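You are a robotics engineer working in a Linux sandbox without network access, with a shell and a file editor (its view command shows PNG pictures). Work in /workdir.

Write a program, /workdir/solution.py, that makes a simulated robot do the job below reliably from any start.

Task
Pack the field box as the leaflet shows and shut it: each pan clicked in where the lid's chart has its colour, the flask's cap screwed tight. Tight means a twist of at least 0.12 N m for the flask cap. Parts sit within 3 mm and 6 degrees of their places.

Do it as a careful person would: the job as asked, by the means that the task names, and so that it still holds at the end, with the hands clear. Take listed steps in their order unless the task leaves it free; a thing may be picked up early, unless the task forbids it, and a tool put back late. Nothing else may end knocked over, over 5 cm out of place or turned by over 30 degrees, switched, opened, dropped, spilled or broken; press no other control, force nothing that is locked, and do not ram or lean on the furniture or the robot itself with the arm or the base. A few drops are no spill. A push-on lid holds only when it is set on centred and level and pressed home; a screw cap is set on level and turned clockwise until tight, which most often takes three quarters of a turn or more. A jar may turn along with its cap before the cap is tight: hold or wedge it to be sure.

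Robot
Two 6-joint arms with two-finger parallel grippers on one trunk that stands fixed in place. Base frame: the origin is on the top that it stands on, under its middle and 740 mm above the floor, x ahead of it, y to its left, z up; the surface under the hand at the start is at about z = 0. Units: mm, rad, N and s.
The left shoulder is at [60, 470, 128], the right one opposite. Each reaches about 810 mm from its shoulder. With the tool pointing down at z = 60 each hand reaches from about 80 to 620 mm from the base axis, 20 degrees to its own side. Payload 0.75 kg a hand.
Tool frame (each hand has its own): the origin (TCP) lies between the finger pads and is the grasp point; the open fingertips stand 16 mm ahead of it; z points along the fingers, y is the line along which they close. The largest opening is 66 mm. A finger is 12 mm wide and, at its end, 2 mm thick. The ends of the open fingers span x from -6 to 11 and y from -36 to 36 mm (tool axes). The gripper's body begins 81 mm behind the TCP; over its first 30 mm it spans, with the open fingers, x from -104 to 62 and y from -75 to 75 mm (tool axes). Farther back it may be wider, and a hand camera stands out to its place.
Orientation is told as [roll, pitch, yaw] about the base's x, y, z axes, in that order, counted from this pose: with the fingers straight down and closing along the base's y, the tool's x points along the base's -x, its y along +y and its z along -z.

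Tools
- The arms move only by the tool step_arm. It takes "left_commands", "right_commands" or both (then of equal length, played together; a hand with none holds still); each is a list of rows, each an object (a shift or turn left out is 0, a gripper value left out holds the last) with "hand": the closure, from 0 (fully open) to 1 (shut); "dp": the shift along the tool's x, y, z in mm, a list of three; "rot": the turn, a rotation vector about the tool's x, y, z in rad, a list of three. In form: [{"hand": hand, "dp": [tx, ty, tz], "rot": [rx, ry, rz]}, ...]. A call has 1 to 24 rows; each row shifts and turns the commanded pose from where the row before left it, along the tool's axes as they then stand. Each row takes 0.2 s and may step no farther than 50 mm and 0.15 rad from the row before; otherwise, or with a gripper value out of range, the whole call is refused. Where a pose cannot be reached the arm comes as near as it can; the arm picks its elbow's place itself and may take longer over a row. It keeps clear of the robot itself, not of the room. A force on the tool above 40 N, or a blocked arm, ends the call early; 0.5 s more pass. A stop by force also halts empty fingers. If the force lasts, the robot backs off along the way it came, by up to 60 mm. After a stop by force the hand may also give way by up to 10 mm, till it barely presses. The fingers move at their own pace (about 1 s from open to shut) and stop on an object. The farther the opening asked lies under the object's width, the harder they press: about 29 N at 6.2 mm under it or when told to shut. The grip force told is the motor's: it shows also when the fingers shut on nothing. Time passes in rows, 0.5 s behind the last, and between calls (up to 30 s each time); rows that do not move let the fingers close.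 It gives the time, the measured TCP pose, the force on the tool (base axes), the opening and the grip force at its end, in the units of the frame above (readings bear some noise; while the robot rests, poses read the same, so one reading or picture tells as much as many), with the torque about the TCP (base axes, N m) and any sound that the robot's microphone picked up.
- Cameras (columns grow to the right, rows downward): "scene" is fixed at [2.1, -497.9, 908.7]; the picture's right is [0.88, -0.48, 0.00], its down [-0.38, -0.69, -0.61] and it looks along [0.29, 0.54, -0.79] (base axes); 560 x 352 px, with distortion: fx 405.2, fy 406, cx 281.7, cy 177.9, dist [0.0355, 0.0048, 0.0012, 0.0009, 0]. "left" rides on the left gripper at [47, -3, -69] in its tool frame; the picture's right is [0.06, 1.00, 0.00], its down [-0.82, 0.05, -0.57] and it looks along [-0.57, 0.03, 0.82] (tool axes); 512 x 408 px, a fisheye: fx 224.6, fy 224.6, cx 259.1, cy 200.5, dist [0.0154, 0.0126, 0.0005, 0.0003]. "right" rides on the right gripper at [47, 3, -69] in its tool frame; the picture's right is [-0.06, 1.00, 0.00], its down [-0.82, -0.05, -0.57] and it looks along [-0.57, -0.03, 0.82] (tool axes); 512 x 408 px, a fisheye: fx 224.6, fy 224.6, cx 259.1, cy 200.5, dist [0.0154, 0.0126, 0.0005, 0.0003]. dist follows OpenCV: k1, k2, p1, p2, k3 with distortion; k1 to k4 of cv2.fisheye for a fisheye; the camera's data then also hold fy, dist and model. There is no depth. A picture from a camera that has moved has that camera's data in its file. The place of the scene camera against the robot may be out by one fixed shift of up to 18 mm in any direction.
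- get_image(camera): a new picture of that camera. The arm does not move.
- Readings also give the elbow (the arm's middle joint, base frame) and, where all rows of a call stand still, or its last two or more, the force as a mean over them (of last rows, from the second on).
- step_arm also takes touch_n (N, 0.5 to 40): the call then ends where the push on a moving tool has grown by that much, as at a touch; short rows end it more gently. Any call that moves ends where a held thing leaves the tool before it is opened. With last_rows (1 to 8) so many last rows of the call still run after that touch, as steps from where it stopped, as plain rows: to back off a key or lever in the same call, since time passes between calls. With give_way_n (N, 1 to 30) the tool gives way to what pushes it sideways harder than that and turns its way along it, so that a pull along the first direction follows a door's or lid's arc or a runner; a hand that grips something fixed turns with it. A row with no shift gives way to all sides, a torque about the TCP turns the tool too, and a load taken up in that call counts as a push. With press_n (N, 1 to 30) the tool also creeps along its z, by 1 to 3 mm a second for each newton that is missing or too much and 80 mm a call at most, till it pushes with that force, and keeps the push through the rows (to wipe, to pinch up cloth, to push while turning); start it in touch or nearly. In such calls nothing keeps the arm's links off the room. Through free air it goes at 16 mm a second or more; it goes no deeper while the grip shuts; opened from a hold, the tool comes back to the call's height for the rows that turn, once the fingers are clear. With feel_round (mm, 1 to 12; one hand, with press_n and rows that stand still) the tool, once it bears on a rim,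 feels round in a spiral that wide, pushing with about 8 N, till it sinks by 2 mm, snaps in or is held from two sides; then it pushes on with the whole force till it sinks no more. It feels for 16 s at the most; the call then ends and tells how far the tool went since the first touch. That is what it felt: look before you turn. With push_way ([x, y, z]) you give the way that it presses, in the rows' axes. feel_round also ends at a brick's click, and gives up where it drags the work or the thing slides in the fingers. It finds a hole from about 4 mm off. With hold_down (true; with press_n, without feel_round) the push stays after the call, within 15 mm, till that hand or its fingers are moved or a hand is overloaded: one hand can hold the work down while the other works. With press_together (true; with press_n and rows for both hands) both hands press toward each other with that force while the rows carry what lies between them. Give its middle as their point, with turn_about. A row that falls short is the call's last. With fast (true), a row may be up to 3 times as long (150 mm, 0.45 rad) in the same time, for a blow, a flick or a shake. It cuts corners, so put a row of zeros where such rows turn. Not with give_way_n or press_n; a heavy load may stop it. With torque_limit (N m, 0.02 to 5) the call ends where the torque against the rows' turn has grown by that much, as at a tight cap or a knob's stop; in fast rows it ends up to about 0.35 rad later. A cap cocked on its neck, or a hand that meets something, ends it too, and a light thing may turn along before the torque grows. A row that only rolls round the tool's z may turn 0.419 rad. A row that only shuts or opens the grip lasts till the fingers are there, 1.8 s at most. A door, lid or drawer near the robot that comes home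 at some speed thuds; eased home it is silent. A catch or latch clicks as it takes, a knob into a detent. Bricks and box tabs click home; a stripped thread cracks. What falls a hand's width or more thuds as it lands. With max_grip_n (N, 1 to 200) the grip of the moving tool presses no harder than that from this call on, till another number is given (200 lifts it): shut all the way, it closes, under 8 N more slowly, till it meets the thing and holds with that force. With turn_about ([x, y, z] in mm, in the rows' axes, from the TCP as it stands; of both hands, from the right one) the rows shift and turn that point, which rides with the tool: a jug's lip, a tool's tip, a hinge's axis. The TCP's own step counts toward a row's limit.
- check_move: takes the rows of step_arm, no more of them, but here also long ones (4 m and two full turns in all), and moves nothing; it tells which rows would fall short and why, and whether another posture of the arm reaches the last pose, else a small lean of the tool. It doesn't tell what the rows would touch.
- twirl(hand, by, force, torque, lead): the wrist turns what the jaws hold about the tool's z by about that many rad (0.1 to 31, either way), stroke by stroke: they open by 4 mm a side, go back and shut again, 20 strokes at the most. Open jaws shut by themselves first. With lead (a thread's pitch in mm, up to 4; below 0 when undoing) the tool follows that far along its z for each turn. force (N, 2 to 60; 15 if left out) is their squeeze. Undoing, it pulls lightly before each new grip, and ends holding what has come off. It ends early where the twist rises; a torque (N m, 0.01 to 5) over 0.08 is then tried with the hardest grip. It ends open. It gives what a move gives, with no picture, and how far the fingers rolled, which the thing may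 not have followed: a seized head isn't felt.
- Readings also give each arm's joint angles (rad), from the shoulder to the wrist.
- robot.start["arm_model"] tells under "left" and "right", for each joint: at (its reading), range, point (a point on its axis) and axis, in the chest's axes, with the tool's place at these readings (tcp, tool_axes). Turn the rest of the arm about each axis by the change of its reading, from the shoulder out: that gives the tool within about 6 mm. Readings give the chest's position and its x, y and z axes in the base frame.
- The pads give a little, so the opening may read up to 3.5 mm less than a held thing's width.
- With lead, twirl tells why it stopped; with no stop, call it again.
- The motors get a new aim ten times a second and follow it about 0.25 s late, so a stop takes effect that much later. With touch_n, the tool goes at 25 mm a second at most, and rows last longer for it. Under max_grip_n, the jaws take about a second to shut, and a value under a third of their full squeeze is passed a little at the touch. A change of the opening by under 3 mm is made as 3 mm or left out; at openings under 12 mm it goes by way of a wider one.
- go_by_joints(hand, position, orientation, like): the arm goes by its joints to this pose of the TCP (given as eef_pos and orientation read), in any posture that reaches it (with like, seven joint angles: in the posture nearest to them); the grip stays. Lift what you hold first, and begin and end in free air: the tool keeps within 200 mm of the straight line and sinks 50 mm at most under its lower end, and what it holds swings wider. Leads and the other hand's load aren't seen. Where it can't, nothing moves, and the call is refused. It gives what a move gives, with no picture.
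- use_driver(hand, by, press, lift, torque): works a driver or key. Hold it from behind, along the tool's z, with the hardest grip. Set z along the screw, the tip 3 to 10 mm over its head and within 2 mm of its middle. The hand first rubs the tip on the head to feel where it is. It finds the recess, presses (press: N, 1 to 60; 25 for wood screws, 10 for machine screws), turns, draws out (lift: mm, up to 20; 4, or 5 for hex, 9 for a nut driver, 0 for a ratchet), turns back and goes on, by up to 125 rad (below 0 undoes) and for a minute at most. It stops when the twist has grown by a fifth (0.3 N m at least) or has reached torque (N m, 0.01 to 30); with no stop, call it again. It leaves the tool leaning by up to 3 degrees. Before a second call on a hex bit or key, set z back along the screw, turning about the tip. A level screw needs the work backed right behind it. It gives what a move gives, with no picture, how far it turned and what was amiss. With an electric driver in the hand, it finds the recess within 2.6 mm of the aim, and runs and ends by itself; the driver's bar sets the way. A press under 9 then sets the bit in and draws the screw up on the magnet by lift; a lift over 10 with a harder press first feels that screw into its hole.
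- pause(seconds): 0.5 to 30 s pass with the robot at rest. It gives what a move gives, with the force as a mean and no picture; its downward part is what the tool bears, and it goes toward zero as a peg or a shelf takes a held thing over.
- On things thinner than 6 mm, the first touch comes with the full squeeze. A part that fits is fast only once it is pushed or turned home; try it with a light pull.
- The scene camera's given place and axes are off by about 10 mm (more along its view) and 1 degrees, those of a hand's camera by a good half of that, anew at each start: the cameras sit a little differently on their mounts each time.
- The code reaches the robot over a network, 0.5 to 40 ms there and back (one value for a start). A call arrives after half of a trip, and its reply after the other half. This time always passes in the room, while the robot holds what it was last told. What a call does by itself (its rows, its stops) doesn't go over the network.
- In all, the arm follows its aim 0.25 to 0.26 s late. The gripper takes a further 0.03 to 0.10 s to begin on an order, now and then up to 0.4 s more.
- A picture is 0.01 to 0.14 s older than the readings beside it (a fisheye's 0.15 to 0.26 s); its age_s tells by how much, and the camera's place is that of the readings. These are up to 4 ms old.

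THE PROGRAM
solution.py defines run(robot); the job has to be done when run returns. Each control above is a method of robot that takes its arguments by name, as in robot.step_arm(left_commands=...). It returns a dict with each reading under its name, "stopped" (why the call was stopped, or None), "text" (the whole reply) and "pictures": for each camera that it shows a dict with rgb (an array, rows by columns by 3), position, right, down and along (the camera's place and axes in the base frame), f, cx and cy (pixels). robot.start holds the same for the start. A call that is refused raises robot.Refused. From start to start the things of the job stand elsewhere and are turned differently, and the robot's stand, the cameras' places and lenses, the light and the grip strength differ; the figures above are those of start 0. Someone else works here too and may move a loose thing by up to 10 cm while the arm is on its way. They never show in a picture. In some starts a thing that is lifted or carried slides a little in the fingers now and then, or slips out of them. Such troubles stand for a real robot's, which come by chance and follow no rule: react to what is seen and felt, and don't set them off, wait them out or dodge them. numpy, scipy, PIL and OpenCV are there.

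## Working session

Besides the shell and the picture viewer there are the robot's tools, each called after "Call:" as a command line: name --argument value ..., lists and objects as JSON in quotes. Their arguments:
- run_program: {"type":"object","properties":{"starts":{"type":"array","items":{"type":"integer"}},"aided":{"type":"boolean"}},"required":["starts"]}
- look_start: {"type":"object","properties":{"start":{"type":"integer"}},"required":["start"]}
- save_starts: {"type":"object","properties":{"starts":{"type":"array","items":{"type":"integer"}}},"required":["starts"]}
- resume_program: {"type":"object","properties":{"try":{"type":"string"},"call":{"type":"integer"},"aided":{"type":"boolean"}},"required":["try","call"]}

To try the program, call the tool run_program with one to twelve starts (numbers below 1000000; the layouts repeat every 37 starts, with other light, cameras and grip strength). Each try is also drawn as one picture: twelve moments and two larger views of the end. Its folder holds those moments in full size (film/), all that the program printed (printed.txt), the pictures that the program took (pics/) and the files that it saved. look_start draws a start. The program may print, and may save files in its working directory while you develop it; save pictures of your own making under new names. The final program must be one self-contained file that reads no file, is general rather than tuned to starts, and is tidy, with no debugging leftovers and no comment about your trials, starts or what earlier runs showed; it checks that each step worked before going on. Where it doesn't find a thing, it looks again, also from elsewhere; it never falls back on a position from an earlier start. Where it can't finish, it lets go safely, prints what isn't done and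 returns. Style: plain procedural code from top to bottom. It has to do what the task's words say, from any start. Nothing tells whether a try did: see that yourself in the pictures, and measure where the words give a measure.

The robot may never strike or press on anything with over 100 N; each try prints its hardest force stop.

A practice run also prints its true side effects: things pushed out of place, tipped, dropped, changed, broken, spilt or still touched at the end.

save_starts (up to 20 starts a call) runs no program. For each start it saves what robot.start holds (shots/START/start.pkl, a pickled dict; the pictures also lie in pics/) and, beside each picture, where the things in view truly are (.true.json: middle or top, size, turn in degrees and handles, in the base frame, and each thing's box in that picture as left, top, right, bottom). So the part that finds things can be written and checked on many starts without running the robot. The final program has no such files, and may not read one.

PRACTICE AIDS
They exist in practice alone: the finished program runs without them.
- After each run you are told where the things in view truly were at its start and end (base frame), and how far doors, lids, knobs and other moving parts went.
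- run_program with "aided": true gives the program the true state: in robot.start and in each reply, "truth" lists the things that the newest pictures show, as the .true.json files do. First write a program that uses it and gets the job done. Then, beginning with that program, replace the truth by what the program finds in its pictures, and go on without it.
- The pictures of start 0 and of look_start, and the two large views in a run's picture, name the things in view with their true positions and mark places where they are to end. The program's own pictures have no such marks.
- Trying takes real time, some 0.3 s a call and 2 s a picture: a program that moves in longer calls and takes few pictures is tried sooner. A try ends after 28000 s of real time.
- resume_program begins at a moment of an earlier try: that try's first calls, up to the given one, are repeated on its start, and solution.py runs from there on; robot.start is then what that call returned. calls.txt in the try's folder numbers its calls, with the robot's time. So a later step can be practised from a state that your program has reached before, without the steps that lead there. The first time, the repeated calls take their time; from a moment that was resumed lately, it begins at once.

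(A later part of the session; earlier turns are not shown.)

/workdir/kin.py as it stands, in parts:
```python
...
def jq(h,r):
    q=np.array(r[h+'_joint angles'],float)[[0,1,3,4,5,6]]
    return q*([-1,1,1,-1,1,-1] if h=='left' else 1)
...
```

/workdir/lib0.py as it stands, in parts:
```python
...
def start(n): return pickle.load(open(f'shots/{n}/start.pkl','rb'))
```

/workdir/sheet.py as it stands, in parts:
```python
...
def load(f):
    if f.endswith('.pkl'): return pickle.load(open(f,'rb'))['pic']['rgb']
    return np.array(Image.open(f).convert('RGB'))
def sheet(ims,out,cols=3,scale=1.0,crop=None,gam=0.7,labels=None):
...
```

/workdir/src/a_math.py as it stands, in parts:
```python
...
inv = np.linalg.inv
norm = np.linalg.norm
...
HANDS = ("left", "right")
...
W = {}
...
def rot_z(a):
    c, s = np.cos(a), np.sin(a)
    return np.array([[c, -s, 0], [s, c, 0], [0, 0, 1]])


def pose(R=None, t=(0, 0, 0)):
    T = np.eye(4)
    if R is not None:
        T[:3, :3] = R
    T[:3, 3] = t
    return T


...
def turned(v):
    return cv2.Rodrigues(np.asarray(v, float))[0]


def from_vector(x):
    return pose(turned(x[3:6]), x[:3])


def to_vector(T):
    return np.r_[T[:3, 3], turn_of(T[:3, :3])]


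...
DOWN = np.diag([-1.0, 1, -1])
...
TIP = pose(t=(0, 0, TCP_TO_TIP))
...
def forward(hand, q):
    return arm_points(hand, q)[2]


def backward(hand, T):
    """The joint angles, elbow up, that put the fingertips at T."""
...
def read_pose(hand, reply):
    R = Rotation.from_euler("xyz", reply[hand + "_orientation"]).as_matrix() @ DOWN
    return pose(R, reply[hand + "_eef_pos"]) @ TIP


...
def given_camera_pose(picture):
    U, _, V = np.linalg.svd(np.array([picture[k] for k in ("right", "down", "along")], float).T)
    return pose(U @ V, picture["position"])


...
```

View /workdir/tmp/a.png

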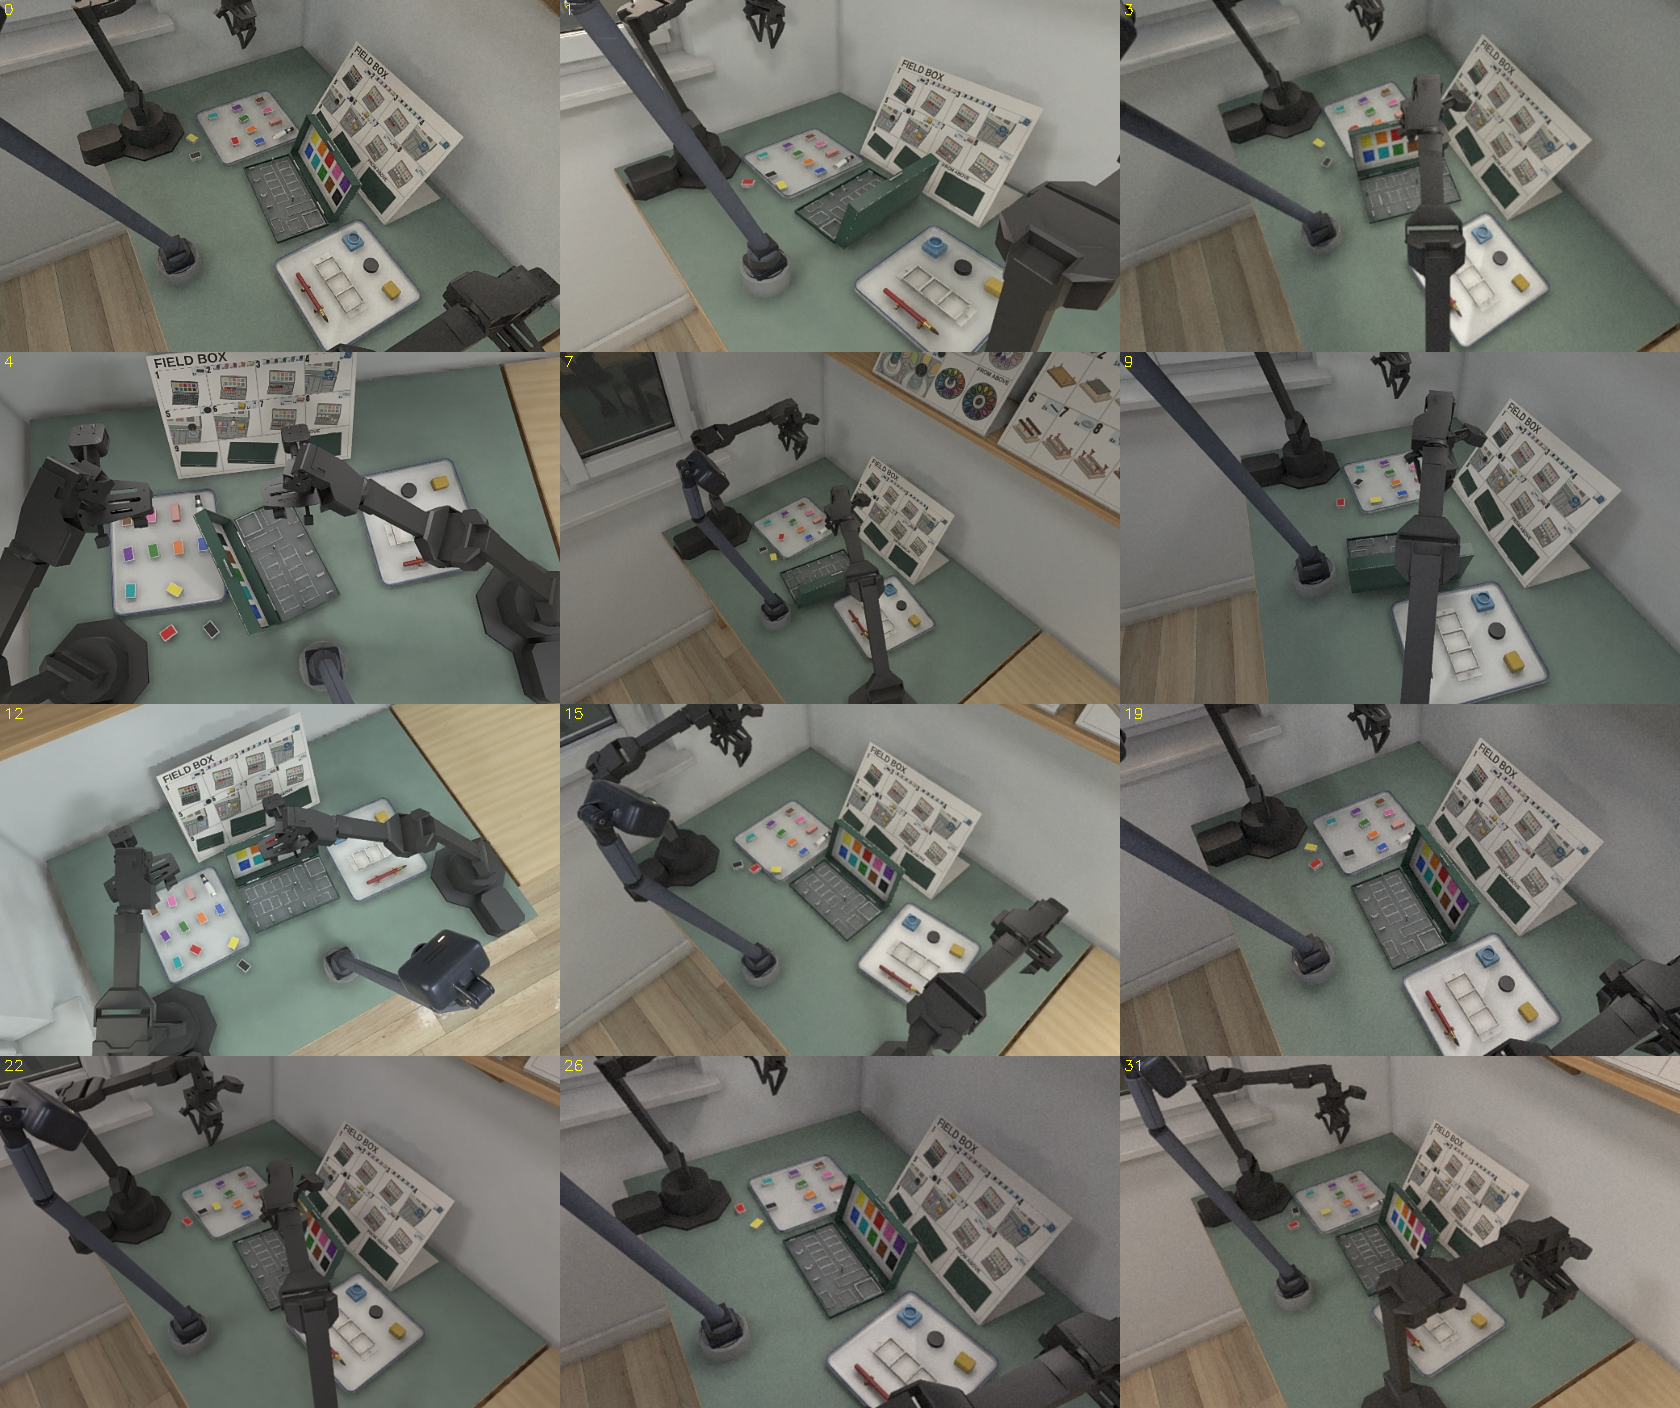

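```bash
cd /workdir; python - <<'E'
import pickle
exec(open('src/a_math.py').read())
np.set_printoptions(precision=4,suppress=True,linewidth=200)
for h in HANDS:
    X=np.array([to_vector(inv(read_pose(h,d))@given_camera_pose(d['pictures'][h])) for d in [pickle.load(open(f'shots/{n}/start.pkl','rb')) for n in range(37)]])
    print(X.mean(0),X.std(0))
d=pickle.load(open('shots/3/start.pkl','rb')); print({k:v for k,v in d['pictures']['left'].items() if k!='rgb'}); print(d['left_orientation'],d['left_eef_pos']); print(d['arm_model']['left'])
E
cat > src/c_motion.py <<'E'


# ------------------------------------------------------------------ motion

# How far the soft joints hang below their command, and how far they trail it.
SAG = np.array([0, -0.013, -0.007, 0, 0, 0])
PLAY = np.array([0.004, 0.012, 0.010, 0.004, 0.005, 0.003])
OPEN_WIDTH = 66.0


def offsets(hand, state=None):
    """True joint angles minus their readings."""
    first = 6 * HANDS.index(hand)
    return (W["state"] if state is None else state)[first:first + 6]


def joints(hand):
    return backward(hand, read_pose(hand, W["reply"])) + offsets(hand)


def tips(hand):
    return forward(hand, joints(hand))


def width(hand):
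    return W["reply"][hand + "_width"]


def rows_through(start, poses, stride):
    """Rows of step_arm that lead the fingertips from start through poses."""
    rows = []
    here = start @ inv(TIP)
    for there in (T @ inv(TIP) for T in poses):
        step = to_vector(inv(here) @ there)
        count = int(max(norm(step[:3]) / stride, norm(step[3:]) / 0.14)) + 1
        for i in range(count):
            shift = turned(step[3:] * i / count).T @ step[:3] / count
            rows.append({"dp": shift.tolist(), "rot": (step[3:] / count).tolist()})
        here = there
    return rows


def command(hand, angles, stride=45, rest=1, **options):
    """Sends the joints through a list of angles. Returns why the arm stopped early, if it did."""
    poses = [forward(hand, q - offsets(hand) + SAG) for q in angles]
    rows = rows_through(W[hand]["aim"], poses, stride) + [{}] * rest
    for first in range(0, len(rows), 24):
        W["reply"] = W["robot"].step_arm(**{hand + "_commands": rows[first:first + 24]}, **options)
        if W["reply"]["stopped"]:
            W[hand]["aim"] = read_pose(hand, W["reply"])
            return W["reply"]["stopped"]
    W[hand]["aim"] = poses[-1]
    return None


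def between(hand, a, b, stride):
    """Joint angles evenly spaced from a to b, with the fingertips about `stride` apart."""
    step = to_vector(inv(forward(hand, a)) @ forward(hand, b))
    count = int(max(norm(step[:3]), abs(b - a).max() * 320) / stride) + 1
    return list(np.linspace(a, b, count + 1)[1:])
E
cat > exp1.py <<'E'

import pickle
def snap(h,name):
    r=W['robot'].get_image(camera=h)
    pickle.dump({'pic':r['pictures'][h],'r':{k:v for k,v in W['reply'].items() if k!='pictures'},'truth':r.get('truth'),'hand':h},open(name+'.pkl','wb'))
def goto(h,x,y,z,yaw):
    q=backward(h,pose(rot_z(yaw)@DOWN,(x,y,z)))
    s=command(h,between(h,joints(h),q,42),rest=2)
    if s: print(h,x,y,z,s)
def run(robot):
    W.update(robot=robot,reply=robot.start,state=np.zeros(15))
    for h in HANDS: W[h]={'aim':read_pose(h,robot.start)}
    n=0
    for h,L in (('right',[(190,-290,215,0),(370,-290,215,0),(250,-20,205,1.1),(300,-400,215,0)]),('left',[(370,330,215,0),(190,320,215,0),(250,30,205,-1.1),(250,60,205,0)])):
        for p in L:
            goto(h,*p)
            if p[1]!=-400: snap(h,'S_%d'%n); n+=1
E
cat src/a_math.py src/c_motion.py exp1.py > solution.py
```

```text
[ 46.9709  -2.7239 -84.8041  -0.49    -0.4614   1.4597] [0.4491 0.3424 0.5575 0.0011 0.001  0.001 ]
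[ 47.1466   3.0126 -84.1557  -0.469   -0.498    1.5746] [1.0651 0.8821 0.5787 0.0011 0.0011 0.001 ]
{'position': array([313.6, 440.6, 303.1]), 'right': array([-0.0603,  0.9982,  0.004 ]), 'down': array([0.8239, 0.0476, 0.5647]), 'along': array([ 0.5635,  0.0374, -0.8252]), 'f': 224.6, 'cx': 259.1, 'cy': 200.5, 'fy': 224.6, 'dist': array([0.0154, 0.0126, 0.0005, 0.0003]), 'model': 'fisheye', 'age_s': 0.168}
[0.003, 0.012, 0.0] [359.8, 444.0, 233.7]
{'at': [0.08814, -0.18361, 0.0, 1.7558, -0.00192, 1.58301, 0.08709], 'range': [[-3.05433, 3.05433], [-1.81514, 1.22173], [0.0, 0.0], [0.03491, 3.10669], [-3.05433, 3.05433], [-1.8326, 2.19911], [-3.05433, 3.05433]], 'point': [[60.0, 470.0, -48.0], [60.0, 470.0, 0.0], [60.0, 470.0, 0.0], [63.8, 469.7, 305.9], [263.0, 452.1, 305.6], [362.6, 443.3, 305.4], [361.2, 443.6, 200.7]], 'axis': [[0.0, 0.0, -1.0], [0.0881, 0.9961, 0.0], [0.0, 0.0, 0.0], [0.0881, 0.9961, 0.0], [-0.9961, 0.0881, 0.0015], [0.0881, 0.9961, 0.0019], [0.0135, -0.0031, 0.9999]], 'slides': [False, False, False, False, False, False, False], 'tcp': [360.0, 443.9, 105.7], 'tool_axes': [[-0.9999, 0.0003, 0.0127], [0.0003, 1.0, 0.0031], [-0.0127, 0.0031, -0.9999]]}
```

Call:
run_program --starts '[0,1,4,9,15,25]' --aided true

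```text
start 0: the program ran to its end; ended at 21 s after 15 calls; force stops 0; side effects: none; picture: runs/010_start0/film.png
truly, at the start (base frame, mm): field box middle [323.0, 67.0, 16.0], turned -96.0 degrees; white gouache tube middle [434.0, 277.0, 12.0], turned -87.0 degrees; water flask middle [409.0, -144.0, 18.0], turned -88.0 degrees; pocket sponge middle [413.0, -294.0, 15.0], turned -83.0 degrees; pink eraser middle [434.0, 332.0, 12.0], turned 0.0 degrees; pocket brush middle [241.0, -224.0, 18.0], turned -88.0 degrees; mixing insert middle [316.0, -222.0, 10.0], turned -88.0 degrees; lemon pan middle [173.0, 386.0, 7.0], turned 26.0 degrees; tangerine pan middle [350.0, 332.0, 11.0], turned -86.0 degrees; vermilion pan middle [284.0, 310.0, 11.0], turned -10.0 degrees; opera pan middle [434.0, 388.0, 11.0], turned -96.0 degrees; mauve pan middle [350.0, 444.0, 11.0], turned -84.0 degrees; azure pan middle [350.0, 276.0, 11.0], turned -89.0 degrees; lagoon pan middle [266.0, 444.0, 11.0], turned -94.0 degrees; leaf green pan middle [350.0, 388.0, 11.0], turned -82.0 degrees; earth brown pan middle [434.0, 444.0, 11.0], turned -87.0 degrees
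truly, at the end (base frame, mm): field box middle [323.0, 67.0, 16.0], turned -96.0 degrees; white gouache tube middle [434.0, 277.0, 12.0], turned -87.0 degrees; water flask middle [409.0, -144.0, 18.0], turned -88.0 degrees; pocket sponge middle [413.0, -294.0, 15.0], turned -83.0 degrees; pink eraser middle [434.0, 332.0, 12.0], turned 0.0 degrees; pocket brush middle [241.0, -224.0, 18.0], turned -88.0 degrees; mixing insert middle [316.0, -222.0, 10.0], turned -88.0 degrees; lemon pan middle [173.0, 386.0, 7.0], turned 26.0 degrees; tangerine pan middle [350.0, 332.0, 11.0], turned -86.0 degrees; vermilion pan middle [284.0, 310.0, 11.0], turned -10.0 degrees; opera pan middle [434.0, 388.0, 11.0], turned -96.0 degrees; mauve pan middle [350.0, 444.0, 11.0], turned -84.0 degrees; azure pan middle [350.0, 276.0, 11.0], turned -89.0 degrees; lagoon pan middle [266.0, 444.0, 11.0], turned -94.0 degrees; leaf green pan middle [350.0, 388.0, 11.0], turned -82.0 degrees; earth brown pan middle [434.0, 444.0, 11.0], turned -87.0 degrees

start 1: the program ran to its end; ended at 20 s after 15 calls; force stops 0; side effects: none; picture: runs/010_start1/film.png
truly, at the start (base frame, mm): field box middle [294.0, 73.0, 16.0], turned -175.0 degrees; white gouache tube middle [384.0, 227.0, 12.0], turned -87.0 degrees; water flask middle [330.0, -165.0, 18.0], turned -86.0 degrees; pocket sponge middle [340.0, -314.0, 15.0], turned -81.0 degrees; pink eraser middle [384.0, 282.0, 12.0], turned 0.0 degrees; pocket brush middle [165.0, -250.0, 18.0], turned -86.0 degrees; mixing insert middle [240.0, -245.0, 10.0], turned -86.0 degrees; lemon pan middle [182.0, 238.0, 11.0], turned 171.0 degrees; tangerine pan middle [300.0, 282.0, 11.0], turned -86.0 degrees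; vermilion pan middle [121.0, 309.0, 7.0], turned 50.0 degrees; opera pan middle [384.0, 338.0, 11.0], turned -96.0 degrees; mauve pan middle [300.0, 394.0, 11.0], turned -84.0 degrees; azure pan middle [300.0, 226.0, 11.0], turned -89.0 degrees; lagoon pan middle [216.0, 394.0, 11.0], turned -94.0 degrees; leaf green pan middle [300.0, 338.0, 11.0], turned -82.0 degrees; earth brown pan middle [384.0, 394.0, 11.0], turned -87.0 degrees
truly, at the end (base frame, mm): field box middle [294.0, 73.0, 16.0], turned -175.0 degrees; white gouache tube middle [384.0, 227.0, 12.0], turned -87.0 degrees; water flask middle [330.0, -165.0, 18.0], turned -86.0 degrees; pocket sponge middle [340.0, -314.0, 15.0], turned -81.0 degrees; pink eraser middle [384.0, 282.0, 12.0], turned 0.0 degrees; pocket brush middle [165.0, -250.0, 18.0], turned -86.0 degrees; mixing insert middle [240.0, -245.0, 10.0], turned -86.0 degrees; lemon pan middle [182.0, 238.0, 11.0], turned 171.0 degrees; tangerine pan middle [300.0, 282.0, 11.0], turned -86.0 degrees; vermilion pan middle [121.0, 309.0, 7.0], turned 50.0 degrees; opera pan middle [384.0, 338.0, 11.0], turned -96.0 degrees; mauve pan middle [300.0, 394.0, 11.0], turned -84.0 degrees; azure pan middle [300.0, 226.0, 11.0], turned -89.0 degrees; lagoon pan middle [216.0, 394.0, 11.0], turned -94.0 degrees; leaf green pan middle [300.0, 338.0, 11.0], turned -82.0 degrees; earth brown pan middle [384.0, 394.0, 11.0], turned -87.0 degrees

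start 4: the program ran to its end; ended at 21 s after 15 calls; force stops 0; side effects: none; picture: runs/010_start4/film.png
truly, at the start (base frame, mm): field box middle [247.0, 43.0, 16.0], turned 18.0 degrees; white gouache tube middle [384.0, 227.0, 12.0], turned -87.0 degrees; water flask middle [360.0, -196.0, 18.0], turned -85.0 degrees; pocket sponge middle [372.0, -346.0, 15.0], turned -80.0 degrees; pink eraser middle [384.0, 282.0, 12.0], turned 0.0 degrees; pocket brush middle [196.0, -285.0, 18.0], turned -85.0 degrees; mixing insert middle [271.0, -279.0, 10.0], turned -85.0 degrees; lemon pan middle [205.0, 298.0, 11.0], turned -37.0 degrees; tangerine pan middle [300.0, 282.0, 11.0], turned -86.0 degrees; vermilion pan middle [114.0, 319.0, 7.0], turned 29.0 degrees; opera pan middle [384.0, 338.0, 11.0], turned -96.0 degrees; mauve pan middle [300.0, 394.0, 11.0], turned -84.0 degrees; azure pan middle [300.0, 226.0, 11.0], turned -89.0 degrees; lagoon pan middle [216.0, 394.0, 11.0], turned -94.0 degrees; leaf green pan middle [300.0, 338.0, 11.0], turned -82.0 degrees; earth brown pan middle [384.0, 394.0, 11.0], turned -87.0 degrees
truly, at the end (base frame, mm): field box middle [247.0, 43.0, 16.0], turned 18.0 degrees; white gouache tube middle [384.0, 227.0, 12.0], turned -87.0 degrees; water flask middle [360.0, -196.0, 18.0], turned -85.0 degrees; pocket sponge middle [372.0, -346.0, 15.0], turned -80.0 degrees; pink eraser middle [384.0, 282.0, 12.0], turned 0.0 degrees; pocket brush middle [196.0, -285.0, 18.0], turned -85.0 degrees; mixing insert middle [271.0, -279.0, 10.0], turned -85.0 degrees; lemon pan middle [205.0, 298.0, 11.0], turned -37.0 degrees; tangerine pan middle [300.0, 282.0, 11.0], turned -86.0 degrees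; vermilion pan middle [114.0, 319.0, 7.0], turned 29.0 degrees; opera pan middle [384.0, 338.0, 11.0], turned -96.0 degrees; mauve pan middle [300.0, 394.0, 11.0], turned -84.0 degrees; lagoon pan middle [216.0, 394.0, 11.0], turned -94.0 degrees; leaf green pan middle [300.0, 338.0, 11.0], turned -82.0 degrees; earth brown pan middle [384.0, 394.0, 11.0], turned -87.0 degrees; lamp black pan middle [108.0, 227.0, 7.0], turned -57.0 degrees

start 9: the program ran to its end; ended at 21 s after 15 calls; force stops 0; side effects: none; picture: runs/010_start9/film.png
truly, at the start (base frame, mm): field box middle [221.0, 11.0, 16.0], turned 170.0 degrees; white gouache tube middle [391.0, 230.0, 12.0], turned -86.0 degrees; water flask middle [350.0, -195.0, 18.0], turned -95.0 degrees; pocket sponge middle [337.0, -344.0, 15.0], turned -90.0 degrees; pink eraser middle [390.0, 285.0, 12.0], turned 1.0 degrees; pocket brush middle [173.0, -256.0, 18.0], turned -95.0 degrees; mixing insert middle [249.0, -262.0, 10.0], turned -95.0 degrees; lemon pan middle [223.0, 227.0, 11.0], turned -97.0 degrees; tangerine pan middle [306.0, 284.0, 11.0], turned -85.0 degrees; vermilion pan middle [123.0, 254.0, 7.0], turned 165.0 degrees; opera pan middle [390.0, 341.0, 11.0], turned -95.0 degrees; mauve pan middle [305.0, 396.0, 11.0], turned -83.0 degrees; azure pan middle [307.0, 228.0, 11.0], turned -88.0 degrees; lagoon pan middle [221.0, 395.0, 11.0], turned -93.0 degrees; leaf green pan middle [306.0, 340.0, 11.0], turned -81.0 degrees; earth brown pan middle [389.0, 397.0, 11.0], turned -86.0 degrees
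truly, at the end (base frame, mm): field box middle [221.0, 11.0, 16.0], turned 170.0 degrees; white gouache tube middle [391.0, 230.0, 12.0], turned -86.0 degrees; water flask middle [350.0, -195.0, 18.0], turned -95.0 degrees; pocket sponge middle [337.0, -344.0, 15.0], turned -90.0 degrees; pink eraser middle [390.0, 285.0, 12.0], turned 1.0 degrees; pocket brush middle [173.0, -256.0, 18.0], turned -95.0 degrees; mixing insert middle [249.0, -262.0, 10.0], turned -95.0 degrees; lemon pan middle [223.0, 227.0, 11.0], turned -97.0 degrees; tangerine pan middle [306.0, 284.0, 11.0], turned -85.0 degrees; vermilion pan middle [123.0, 254.0, 7.0], turned 165.0 degrees; opera pan middle [390.0, 341.0, 11.0], turned -95.0 degrees; mauve pan middle [305.0, 396.0, 11.0], turned -83.0 degrees; azure pan middle [307.0, 228.0, 11.0], turned -88.0 degrees; lagoon pan middle [221.0, 395.0, 11.0], turned -93.0 degrees; leaf green pan middle [306.0, 340.0, 11.0], turned -81.0 degrees; earth brown pan middle [389.0, 397.0, 11.0], turned -86.0 degrees

start 15: the program ran to its end; ended at 20 s after 15 calls; force stops 0; side effects: none; picture: runs/010_start15/film.png
truly, at the start (base frame, mm): field box middle [304.0, 29.0, 16.0], turned -92.0 degrees; white gouache tube middle [434.0, 227.0, 12.0], turned -87.0 degrees; water flask middle [402.0, -190.0, 18.0], turned -82.0 degrees; pocket sponge middle [424.0, -338.0, 15.0], turned -77.0 degrees; pink eraser middle [434.0, 282.0, 12.0], turned 0.0 degrees; pocket brush middle [244.0, -288.0, 18.0], turned -82.0 degrees; mixing insert middle [319.0, -278.0, 10.0], turned -82.0 degrees; lemon pan middle [240.0, 231.0, 11.0], turned -139.0 degrees; tangerine pan middle [350.0, 282.0, 11.0], turned -86.0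 degrees; vermilion pan middle [197.0, 283.0, 7.0], turned 91.0 degrees; opera pan middle [434.0, 338.0, 11.0], turned -96.0 degrees; mauve pan middle [350.0, 394.0, 11.0], turned -84.0 degrees; azure pan middle [350.0, 226.0, 11.0], turned -89.0 degrees; lagoon pan middle [266.0, 394.0, 11.0], turned -94.0 degrees; leaf green pan middle [350.0, 338.0, 11.0], turned -82.0 degrees; earth brown pan middle [434.0, 394.0, 11.0], turned -87.0 degrees
truly, at the end (base frame, mm): field box middle [304.0, 29.0, 16.0], turned -92.0 degrees; white gouache tube middle [434.0, 227.0, 12.0], turned -87.0 degrees; water flask middle [402.0, -190.0, 18.0], turned -82.0 degrees; pocket sponge middle [424.0, -338.0, 15.0], turned -77.0 degrees; pink eraser middle [434.0, 282.0, 12.0], turned 0.0 degrees; pocket brush middle [244.0, -288.0, 18.0], turned -82.0 degrees; mixing insert middle [319.0, -278.0, 10.0], turned -82.0 degrees; lemon pan middle [240.0, 231.0, 11.0], turned -139.0 degrees; tangerine pan middle [350.0, 282.0, 11.0], turned -86.0 degrees; vermilion pan middle [197.0, 283.0, 7.0], turned 91.0 degrees; opera pan middle [434.0, 338.0, 11.0], turned -96.0 degrees; mauve pan middle [350.0, 394.0, 11.0], turned -84.0 degrees; azure pan middle [350.0, 226.0, 11.0], turned -89.0 degrees; lagoon pan middle [266.0, 394.0, 11.0], turned -94.0 degrees; leaf green pan middle [350.0, 338.0, 11.0], turned -82.0 degrees; lamp black pan middle [165.0, 333.0, 7.0], turned 68.0 degrees

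start 25: the program ran to its end; ended at 20 s after 15 calls; force stops 0; side effects: none; picture: runs/010_start25/film.png
truly, at the start (base frame, mm): field box middle [293.0, 95.0, 16.0], turned 5.0 degrees; white gouache tube middle [434.0, 278.0, 12.0], turned -85.0 degrees; water flask middle [425.0, -145.0, 18.0], turned -90.0 degrees; pocket sponge middle [425.0, -295.0, 15.0], turned -85.0 degrees; pink eraser middle [432.0, 333.0, 12.0], turned 2.0 degrees; pocket brush middle [255.0, -220.0, 18.0], turned -90.0 degrees; mixing insert middle [330.0, -220.0, 10.0], turned -90.0 degrees; lemon pan middle [287.0, 267.0, 11.0], turned -129.0 degrees; tangerine pan middle [348.0, 330.0, 11.0], turned -84.0 degrees; vermilion pan middle [273.0, 397.0, 11.0], turned 61.0 degrees; opera pan middle [430.0, 389.0, 11.0], turned -94.0 degrees; mauve pan middle [344.0, 442.0, 11.0], turned -82.0 degrees; azure pan middle [350.0, 274.0, 11.0], turned -87.0 degrees; lagoon pan middle [260.0, 438.0, 11.0], turned -92.0 degrees; leaf green pan middle [346.0, 386.0, 11.0], turned -80.0 degrees; earth brown pan middle [428.0, 445.0, 11.0], turned -85.0 degrees
truly, at the end (base frame, mm): field box middle [293.0, 95.0, 16.0], turned 5.0 degrees; white gouache tube middle [434.0, 278.0, 12.0], turned -85.0 degrees; water flask middle [425.0, -145.0, 18.0], turned -90.0 degrees; pocket sponge middle [425.0, -295.0, 15.0], turned -85.0 degrees; pink eraser middle [432.0, 333.0, 12.0], turned 2.0 degrees; pocket brush middle [255.0, -220.0, 18.0], turned -90.0 degrees; mixing insert middle [330.0, -220.0, 10.0], turned -90.0 degrees; tangerine pan middle [348.0, 330.0, 11.0], turned -84.0 degrees; vermilion pan middle [273.0, 397.0, 11.0], turned 61.0 degrees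; opera pan middle [430.0, 389.0, 11.0], turned -94.0 degrees; mauve pan middle [344.0, 442.0, 11.0], turned -82.0 degrees; lagoon pan middle [260.0, 438.0, 11.0], turned -92.0 degrees; leaf green pan middle [346.0, 386.0, 11.0], turned -80.0 degrees; earth brown pan middle [428.0, 445.0, 11.0], turned -85.0 degrees; lamp black pan middle [177.0, 330.0, 7.0], turned -2.0 degrees; flask cap middle [425.0, -220.0, 10.0], turned 90.0 degrees
truly, parts that move: field box lid turns from 0 (shut) to 108 (open) degrees: 108 at the start, 108 to 108 on the way, 108 at the end
```

```bash
cd /workdir; python -c "
from sheet import *
ims=[load(f'runs/010_start{s}/S_{i}.pkl') for s in (4,9,15) for i in (0,1,3,4,5,6)]
sheet(ims,'tmp/a.png',6,0.62,crop=(0,0,512,340),gam=0.8)
exec(open('src/a_math.py').read())
np.set_printoptions(precision=4,suppress=True,linewidth=200)
for s in (0,1,4):
  for i in (0,1,2,3,5):
    d=pickle.load(open(f'runs/010_start{s}/S_{i}.pkl','rb')); print(s,i,to_vector(inv(read_pose(d['hand'],d['r']))@given_camera_pose(d['pic'])))
"
```

```text
0 0 [ 47.6069   3.5055 -84.5066  -0.4718  -0.4968   1.575 ]
0 1 [ 47.3184   3.6172 -84.5187  -0.4705  -0.4961   1.575 ]
0 2 [ 46.4111   3.6314 -84.2862  -0.4699  -0.4985   1.575 ]
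0 3 [ 46.9275  -2.0324 -84.6263  -0.4916  -0.462    1.4593]
0 5 [ 47.3629  -2.6474 -84.6517  -0.4908  -0.4601   1.4613]
1 0 [ 47.0846   4.0861 -84.5769  -0.4692  -0.4957   1.5741]
1 1 [ 47.0234   4.0068 -84.5058  -0.4685  -0.4968   1.5748]
1 2 [ 45.9471   3.3677 -84.1016  -0.4696  -0.4992   1.5741]
1 3 [ 46.6542  -2.5457 -85.1276  -0.49    -0.4609   1.4595]
1 5 [ 47.1436  -2.3003 -85.0597  -0.4897  -0.4606   1.4602]
4 0 [ 49.4603   4.0217 -82.8346  -0.4687  -0.498    1.5739]
4 1 [ 49.4378   3.8658 -82.5869  -0.4693  -0.4975   1.5748]
4 2 [ 48.3991   3.6129 -82.8881  -0.4691  -0.4984   1.576 ]
4 3 [ 46.6303  -2.7253 -84.7628  -0.491   -0.4626   1.4592]
4 5 [ 47.4604  -2.3395 -84.8785  -0.4915  -0.4623   1.4603]
```

View /workdir/tmp/a.png

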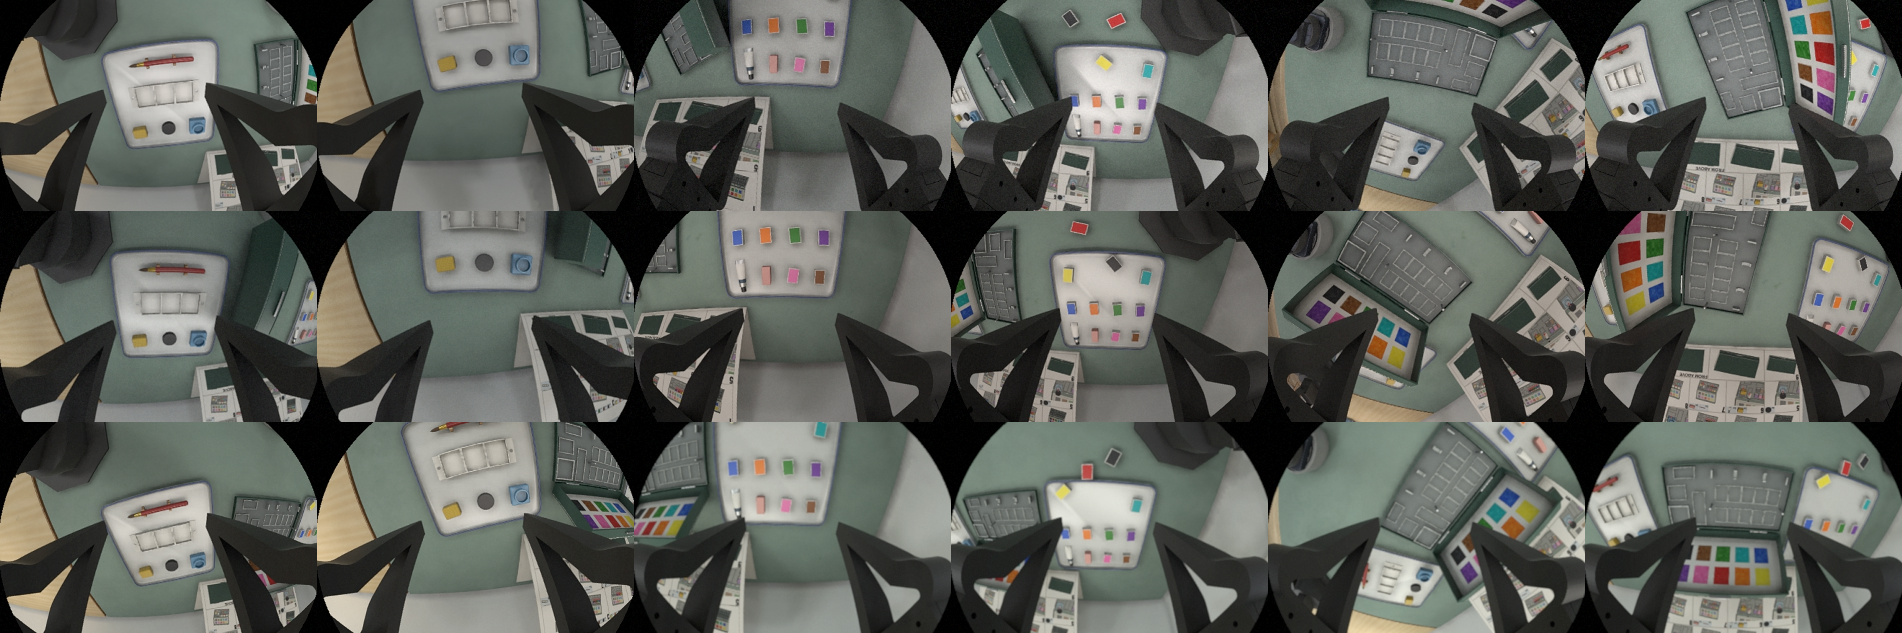

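```bash
cd /workdir; python - <<'E'
import pickle
exec(open('src/a_math.py').read())
from kin import jq
np.set_printoptions(precision=2,suppress=True,linewidth=200)
k=np.array([1,1,1,1e3,1e3,1e3])
M={'left':from_vector([47.03,-2.80,-84.91,-0.490,-0.461,1.460]),'right':from_vector([47.03,2.8,-84.91,-0.469,-0.498,1.574])}
for s in (0,4,9):
  for i in range(7):
    d=pickle.load(open(f'runs/010_start{s}/S_{i}.pkl','rb')); h=d['hand']; F=forward(h,jq(h,d['r'])); R=read_pose(h,d['r']); C=given_camera_pose(d['pic'])@inv(M[h])
    print(s,i,'read-fk',to_vector(inv(F)@R)*k,'cam-fk',to_vector(inv(F)@C)*k,'cam-read',to_vector(inv(R)@C)*k)
E
```

```text
0 0 read-fk [-0.27  0.11 -0.35  0.01  0.28  1.65] cam-fk [ 0.22  1.03  0.01 -2.7  -0.76  2.02] cam-read [ 0.49  0.92  0.36 -2.71 -1.03  0.37]
0 1 read-fk [ 0.   -0.35 -0.36  0.45 -2.2   0.81] cam-fk [ 0.32  0.65  0.05 -1.86 -1.89  1.08] cam-read [ 0.32  1.    0.41 -2.31  0.31  0.28]
0 2 read-fk [-0.16  0.04 -0.78  0.94 -3.09 -0.35] cam-fk [-0.85  0.87 -0.19  0.41 -3.92  0.61] cam-read [-0.69  0.83  0.59 -0.53 -0.83  0.97]
0 3 read-fk [ 0.28 -0.43 -0.42  0.5  -0.02 -0.84] cam-fk [ 0.04  0.39 -0.22  0.17 -1.71 -1.34] cam-read [-0.24  0.82  0.2  -0.33 -1.69 -0.5 ]
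0 4 read-fk [ 0.    0.14  0.08 -1.58 -1.05 -2.16] cam-fk [-0.11  0.51  0.07 -1.79 -1.08 -1.71] cam-read [-0.11  0.37 -0.01 -0.21 -0.02  0.46]
0 5 read-fk [-0.16 -0.25  0.14  0.15  0.23 -1.52] cam-fk [ 0.19 -0.02  0.41 -1.24  0.49 -0.65] cam-read [ 0.35  0.23  0.27 -1.39  0.25  0.87]
0 6 read-fk [ 0.06  0.34  0.04 -1.71 -1.4  -1.14] cam-fk [-0.03  0.74  0.28 -1.98 -1.74 -0.94] cam-read [-0.09  0.4   0.24 -0.27 -0.33  0.2 ]
4 0 read-fk [-0.27 -0.22 -0.26  0.44 -2.31  1.91] cam-fk [ 2.17  0.99  1.83  0.62 -2.1   1.87] cam-read [ 2.45  1.21  2.08  0.19  0.2  -0.04]
4 1 read-fk [-0.4   0.32 -0.2   0.62 -2.77  0.07] cam-fk [ 2.02  1.42  2.14 -0.1  -2.59  0.62] cam-read [ 2.42  1.1   2.33 -0.72  0.18  0.55]
4 2 read-fk [-0.11  0.19  0.18  0.79 -1.25 -0.55] cam-fk [ 1.25  0.94  2.2   0.4  -1.42  1.46] cam-read [ 1.36  0.75  2.02 -0.39 -0.17  2.01]
4 3 read-fk [-0.21  0.24 -0.16 -0.44 -0.54  0.12] cam-fk [-0.75  0.29 -0.09 -0.02 -2.29 -0.23] cam-read [-0.55  0.05  0.07  0.43 -1.74 -0.34]
4 4 read-fk [ 0.19  0.2  -0.39  0.34  0.05  0.28] cam-fk [-0.09  0.29 -0.23  0.76 -1.71  0.7 ] cam-read [-0.28  0.1   0.16  0.42 -1.76  0.43]
4 5 read-fk [-0.2   0.22 -0.1  -0.97 -0.24 -1.5 ] cam-fk [ 0.08  0.68 -0.15 -1.28 -2.   -0.97] cam-read [ 0.28  0.46 -0.05 -0.3  -1.76  0.53]
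4 6 read-fk [ 0.05  0.12 -0.17 -0.18 -0.63 -0.51] cam-fk [-0.31  0.71 -0.27  0.45 -2.58  0.6 ] cam-read [-0.35  0.59 -0.1   0.63 -1.95  1.11]
9 0 read-fk [-0.11  0.09 -0.   -0.5  -0.52 -0.98] cam-fk [ 1.54  0.42  0.68 -0.   -0.52 -1.16] cam-read [ 1.66  0.32  0.68  0.49 -0.   -0.18]
9 1 read-fk [-0.06  0.1  -0.1   0.79  0.24 -0.09] cam-fk [ 1.27  0.69  0.44 -0.08 -0.5  -0.67] cam-read [ 1.33  0.59  0.54 -0.87 -0.75 -0.58]
9 2 read-fk [-0.03  0.15 -0.07 -0.27 -0.68  0.51] cam-fk [ 0.2   1.81  0.66 -0.22 -1.54  0.68] cam-read [ 0.23  1.65  0.74  0.05 -0.86  0.17]
9 3 read-fk [-0.25 -0.35 -0.1  -0.81 -0.8   1.06] cam-fk [ 0.04  0.19 -0.16 -0.   -0.98 -1.24] cam-read [ 0.3   0.54 -0.06  0.8  -0.18 -2.3 ]
9 4 read-fk [-0.13  0.25 -0.18 -0.56 -0.85 -1.33] cam-fk [-0.24  0.69 -0.31 -1.09 -1.38 -3.48] cam-read [-0.12  0.45 -0.13 -0.54 -0.53 -2.15]
9 5 read-fk [-0.05  0.19 -0.24 -0.92 -0.74 -1.34] cam-fk [ 0.6   0.6  -0.22 -1.01 -0.53 -2.93] cam-read [ 0.65  0.41  0.01 -0.1   0.21 -1.58]
9 6 read-fk [ 0.14 -0.03 -0.35  0.1  -2.26  0.93] cam-fk [ 0.36  0.81 -0.61 -0.56 -2.53 -0.97] cam-read [ 0.21  0.83 -0.25 -0.66 -0.27 -1.9 ]
```

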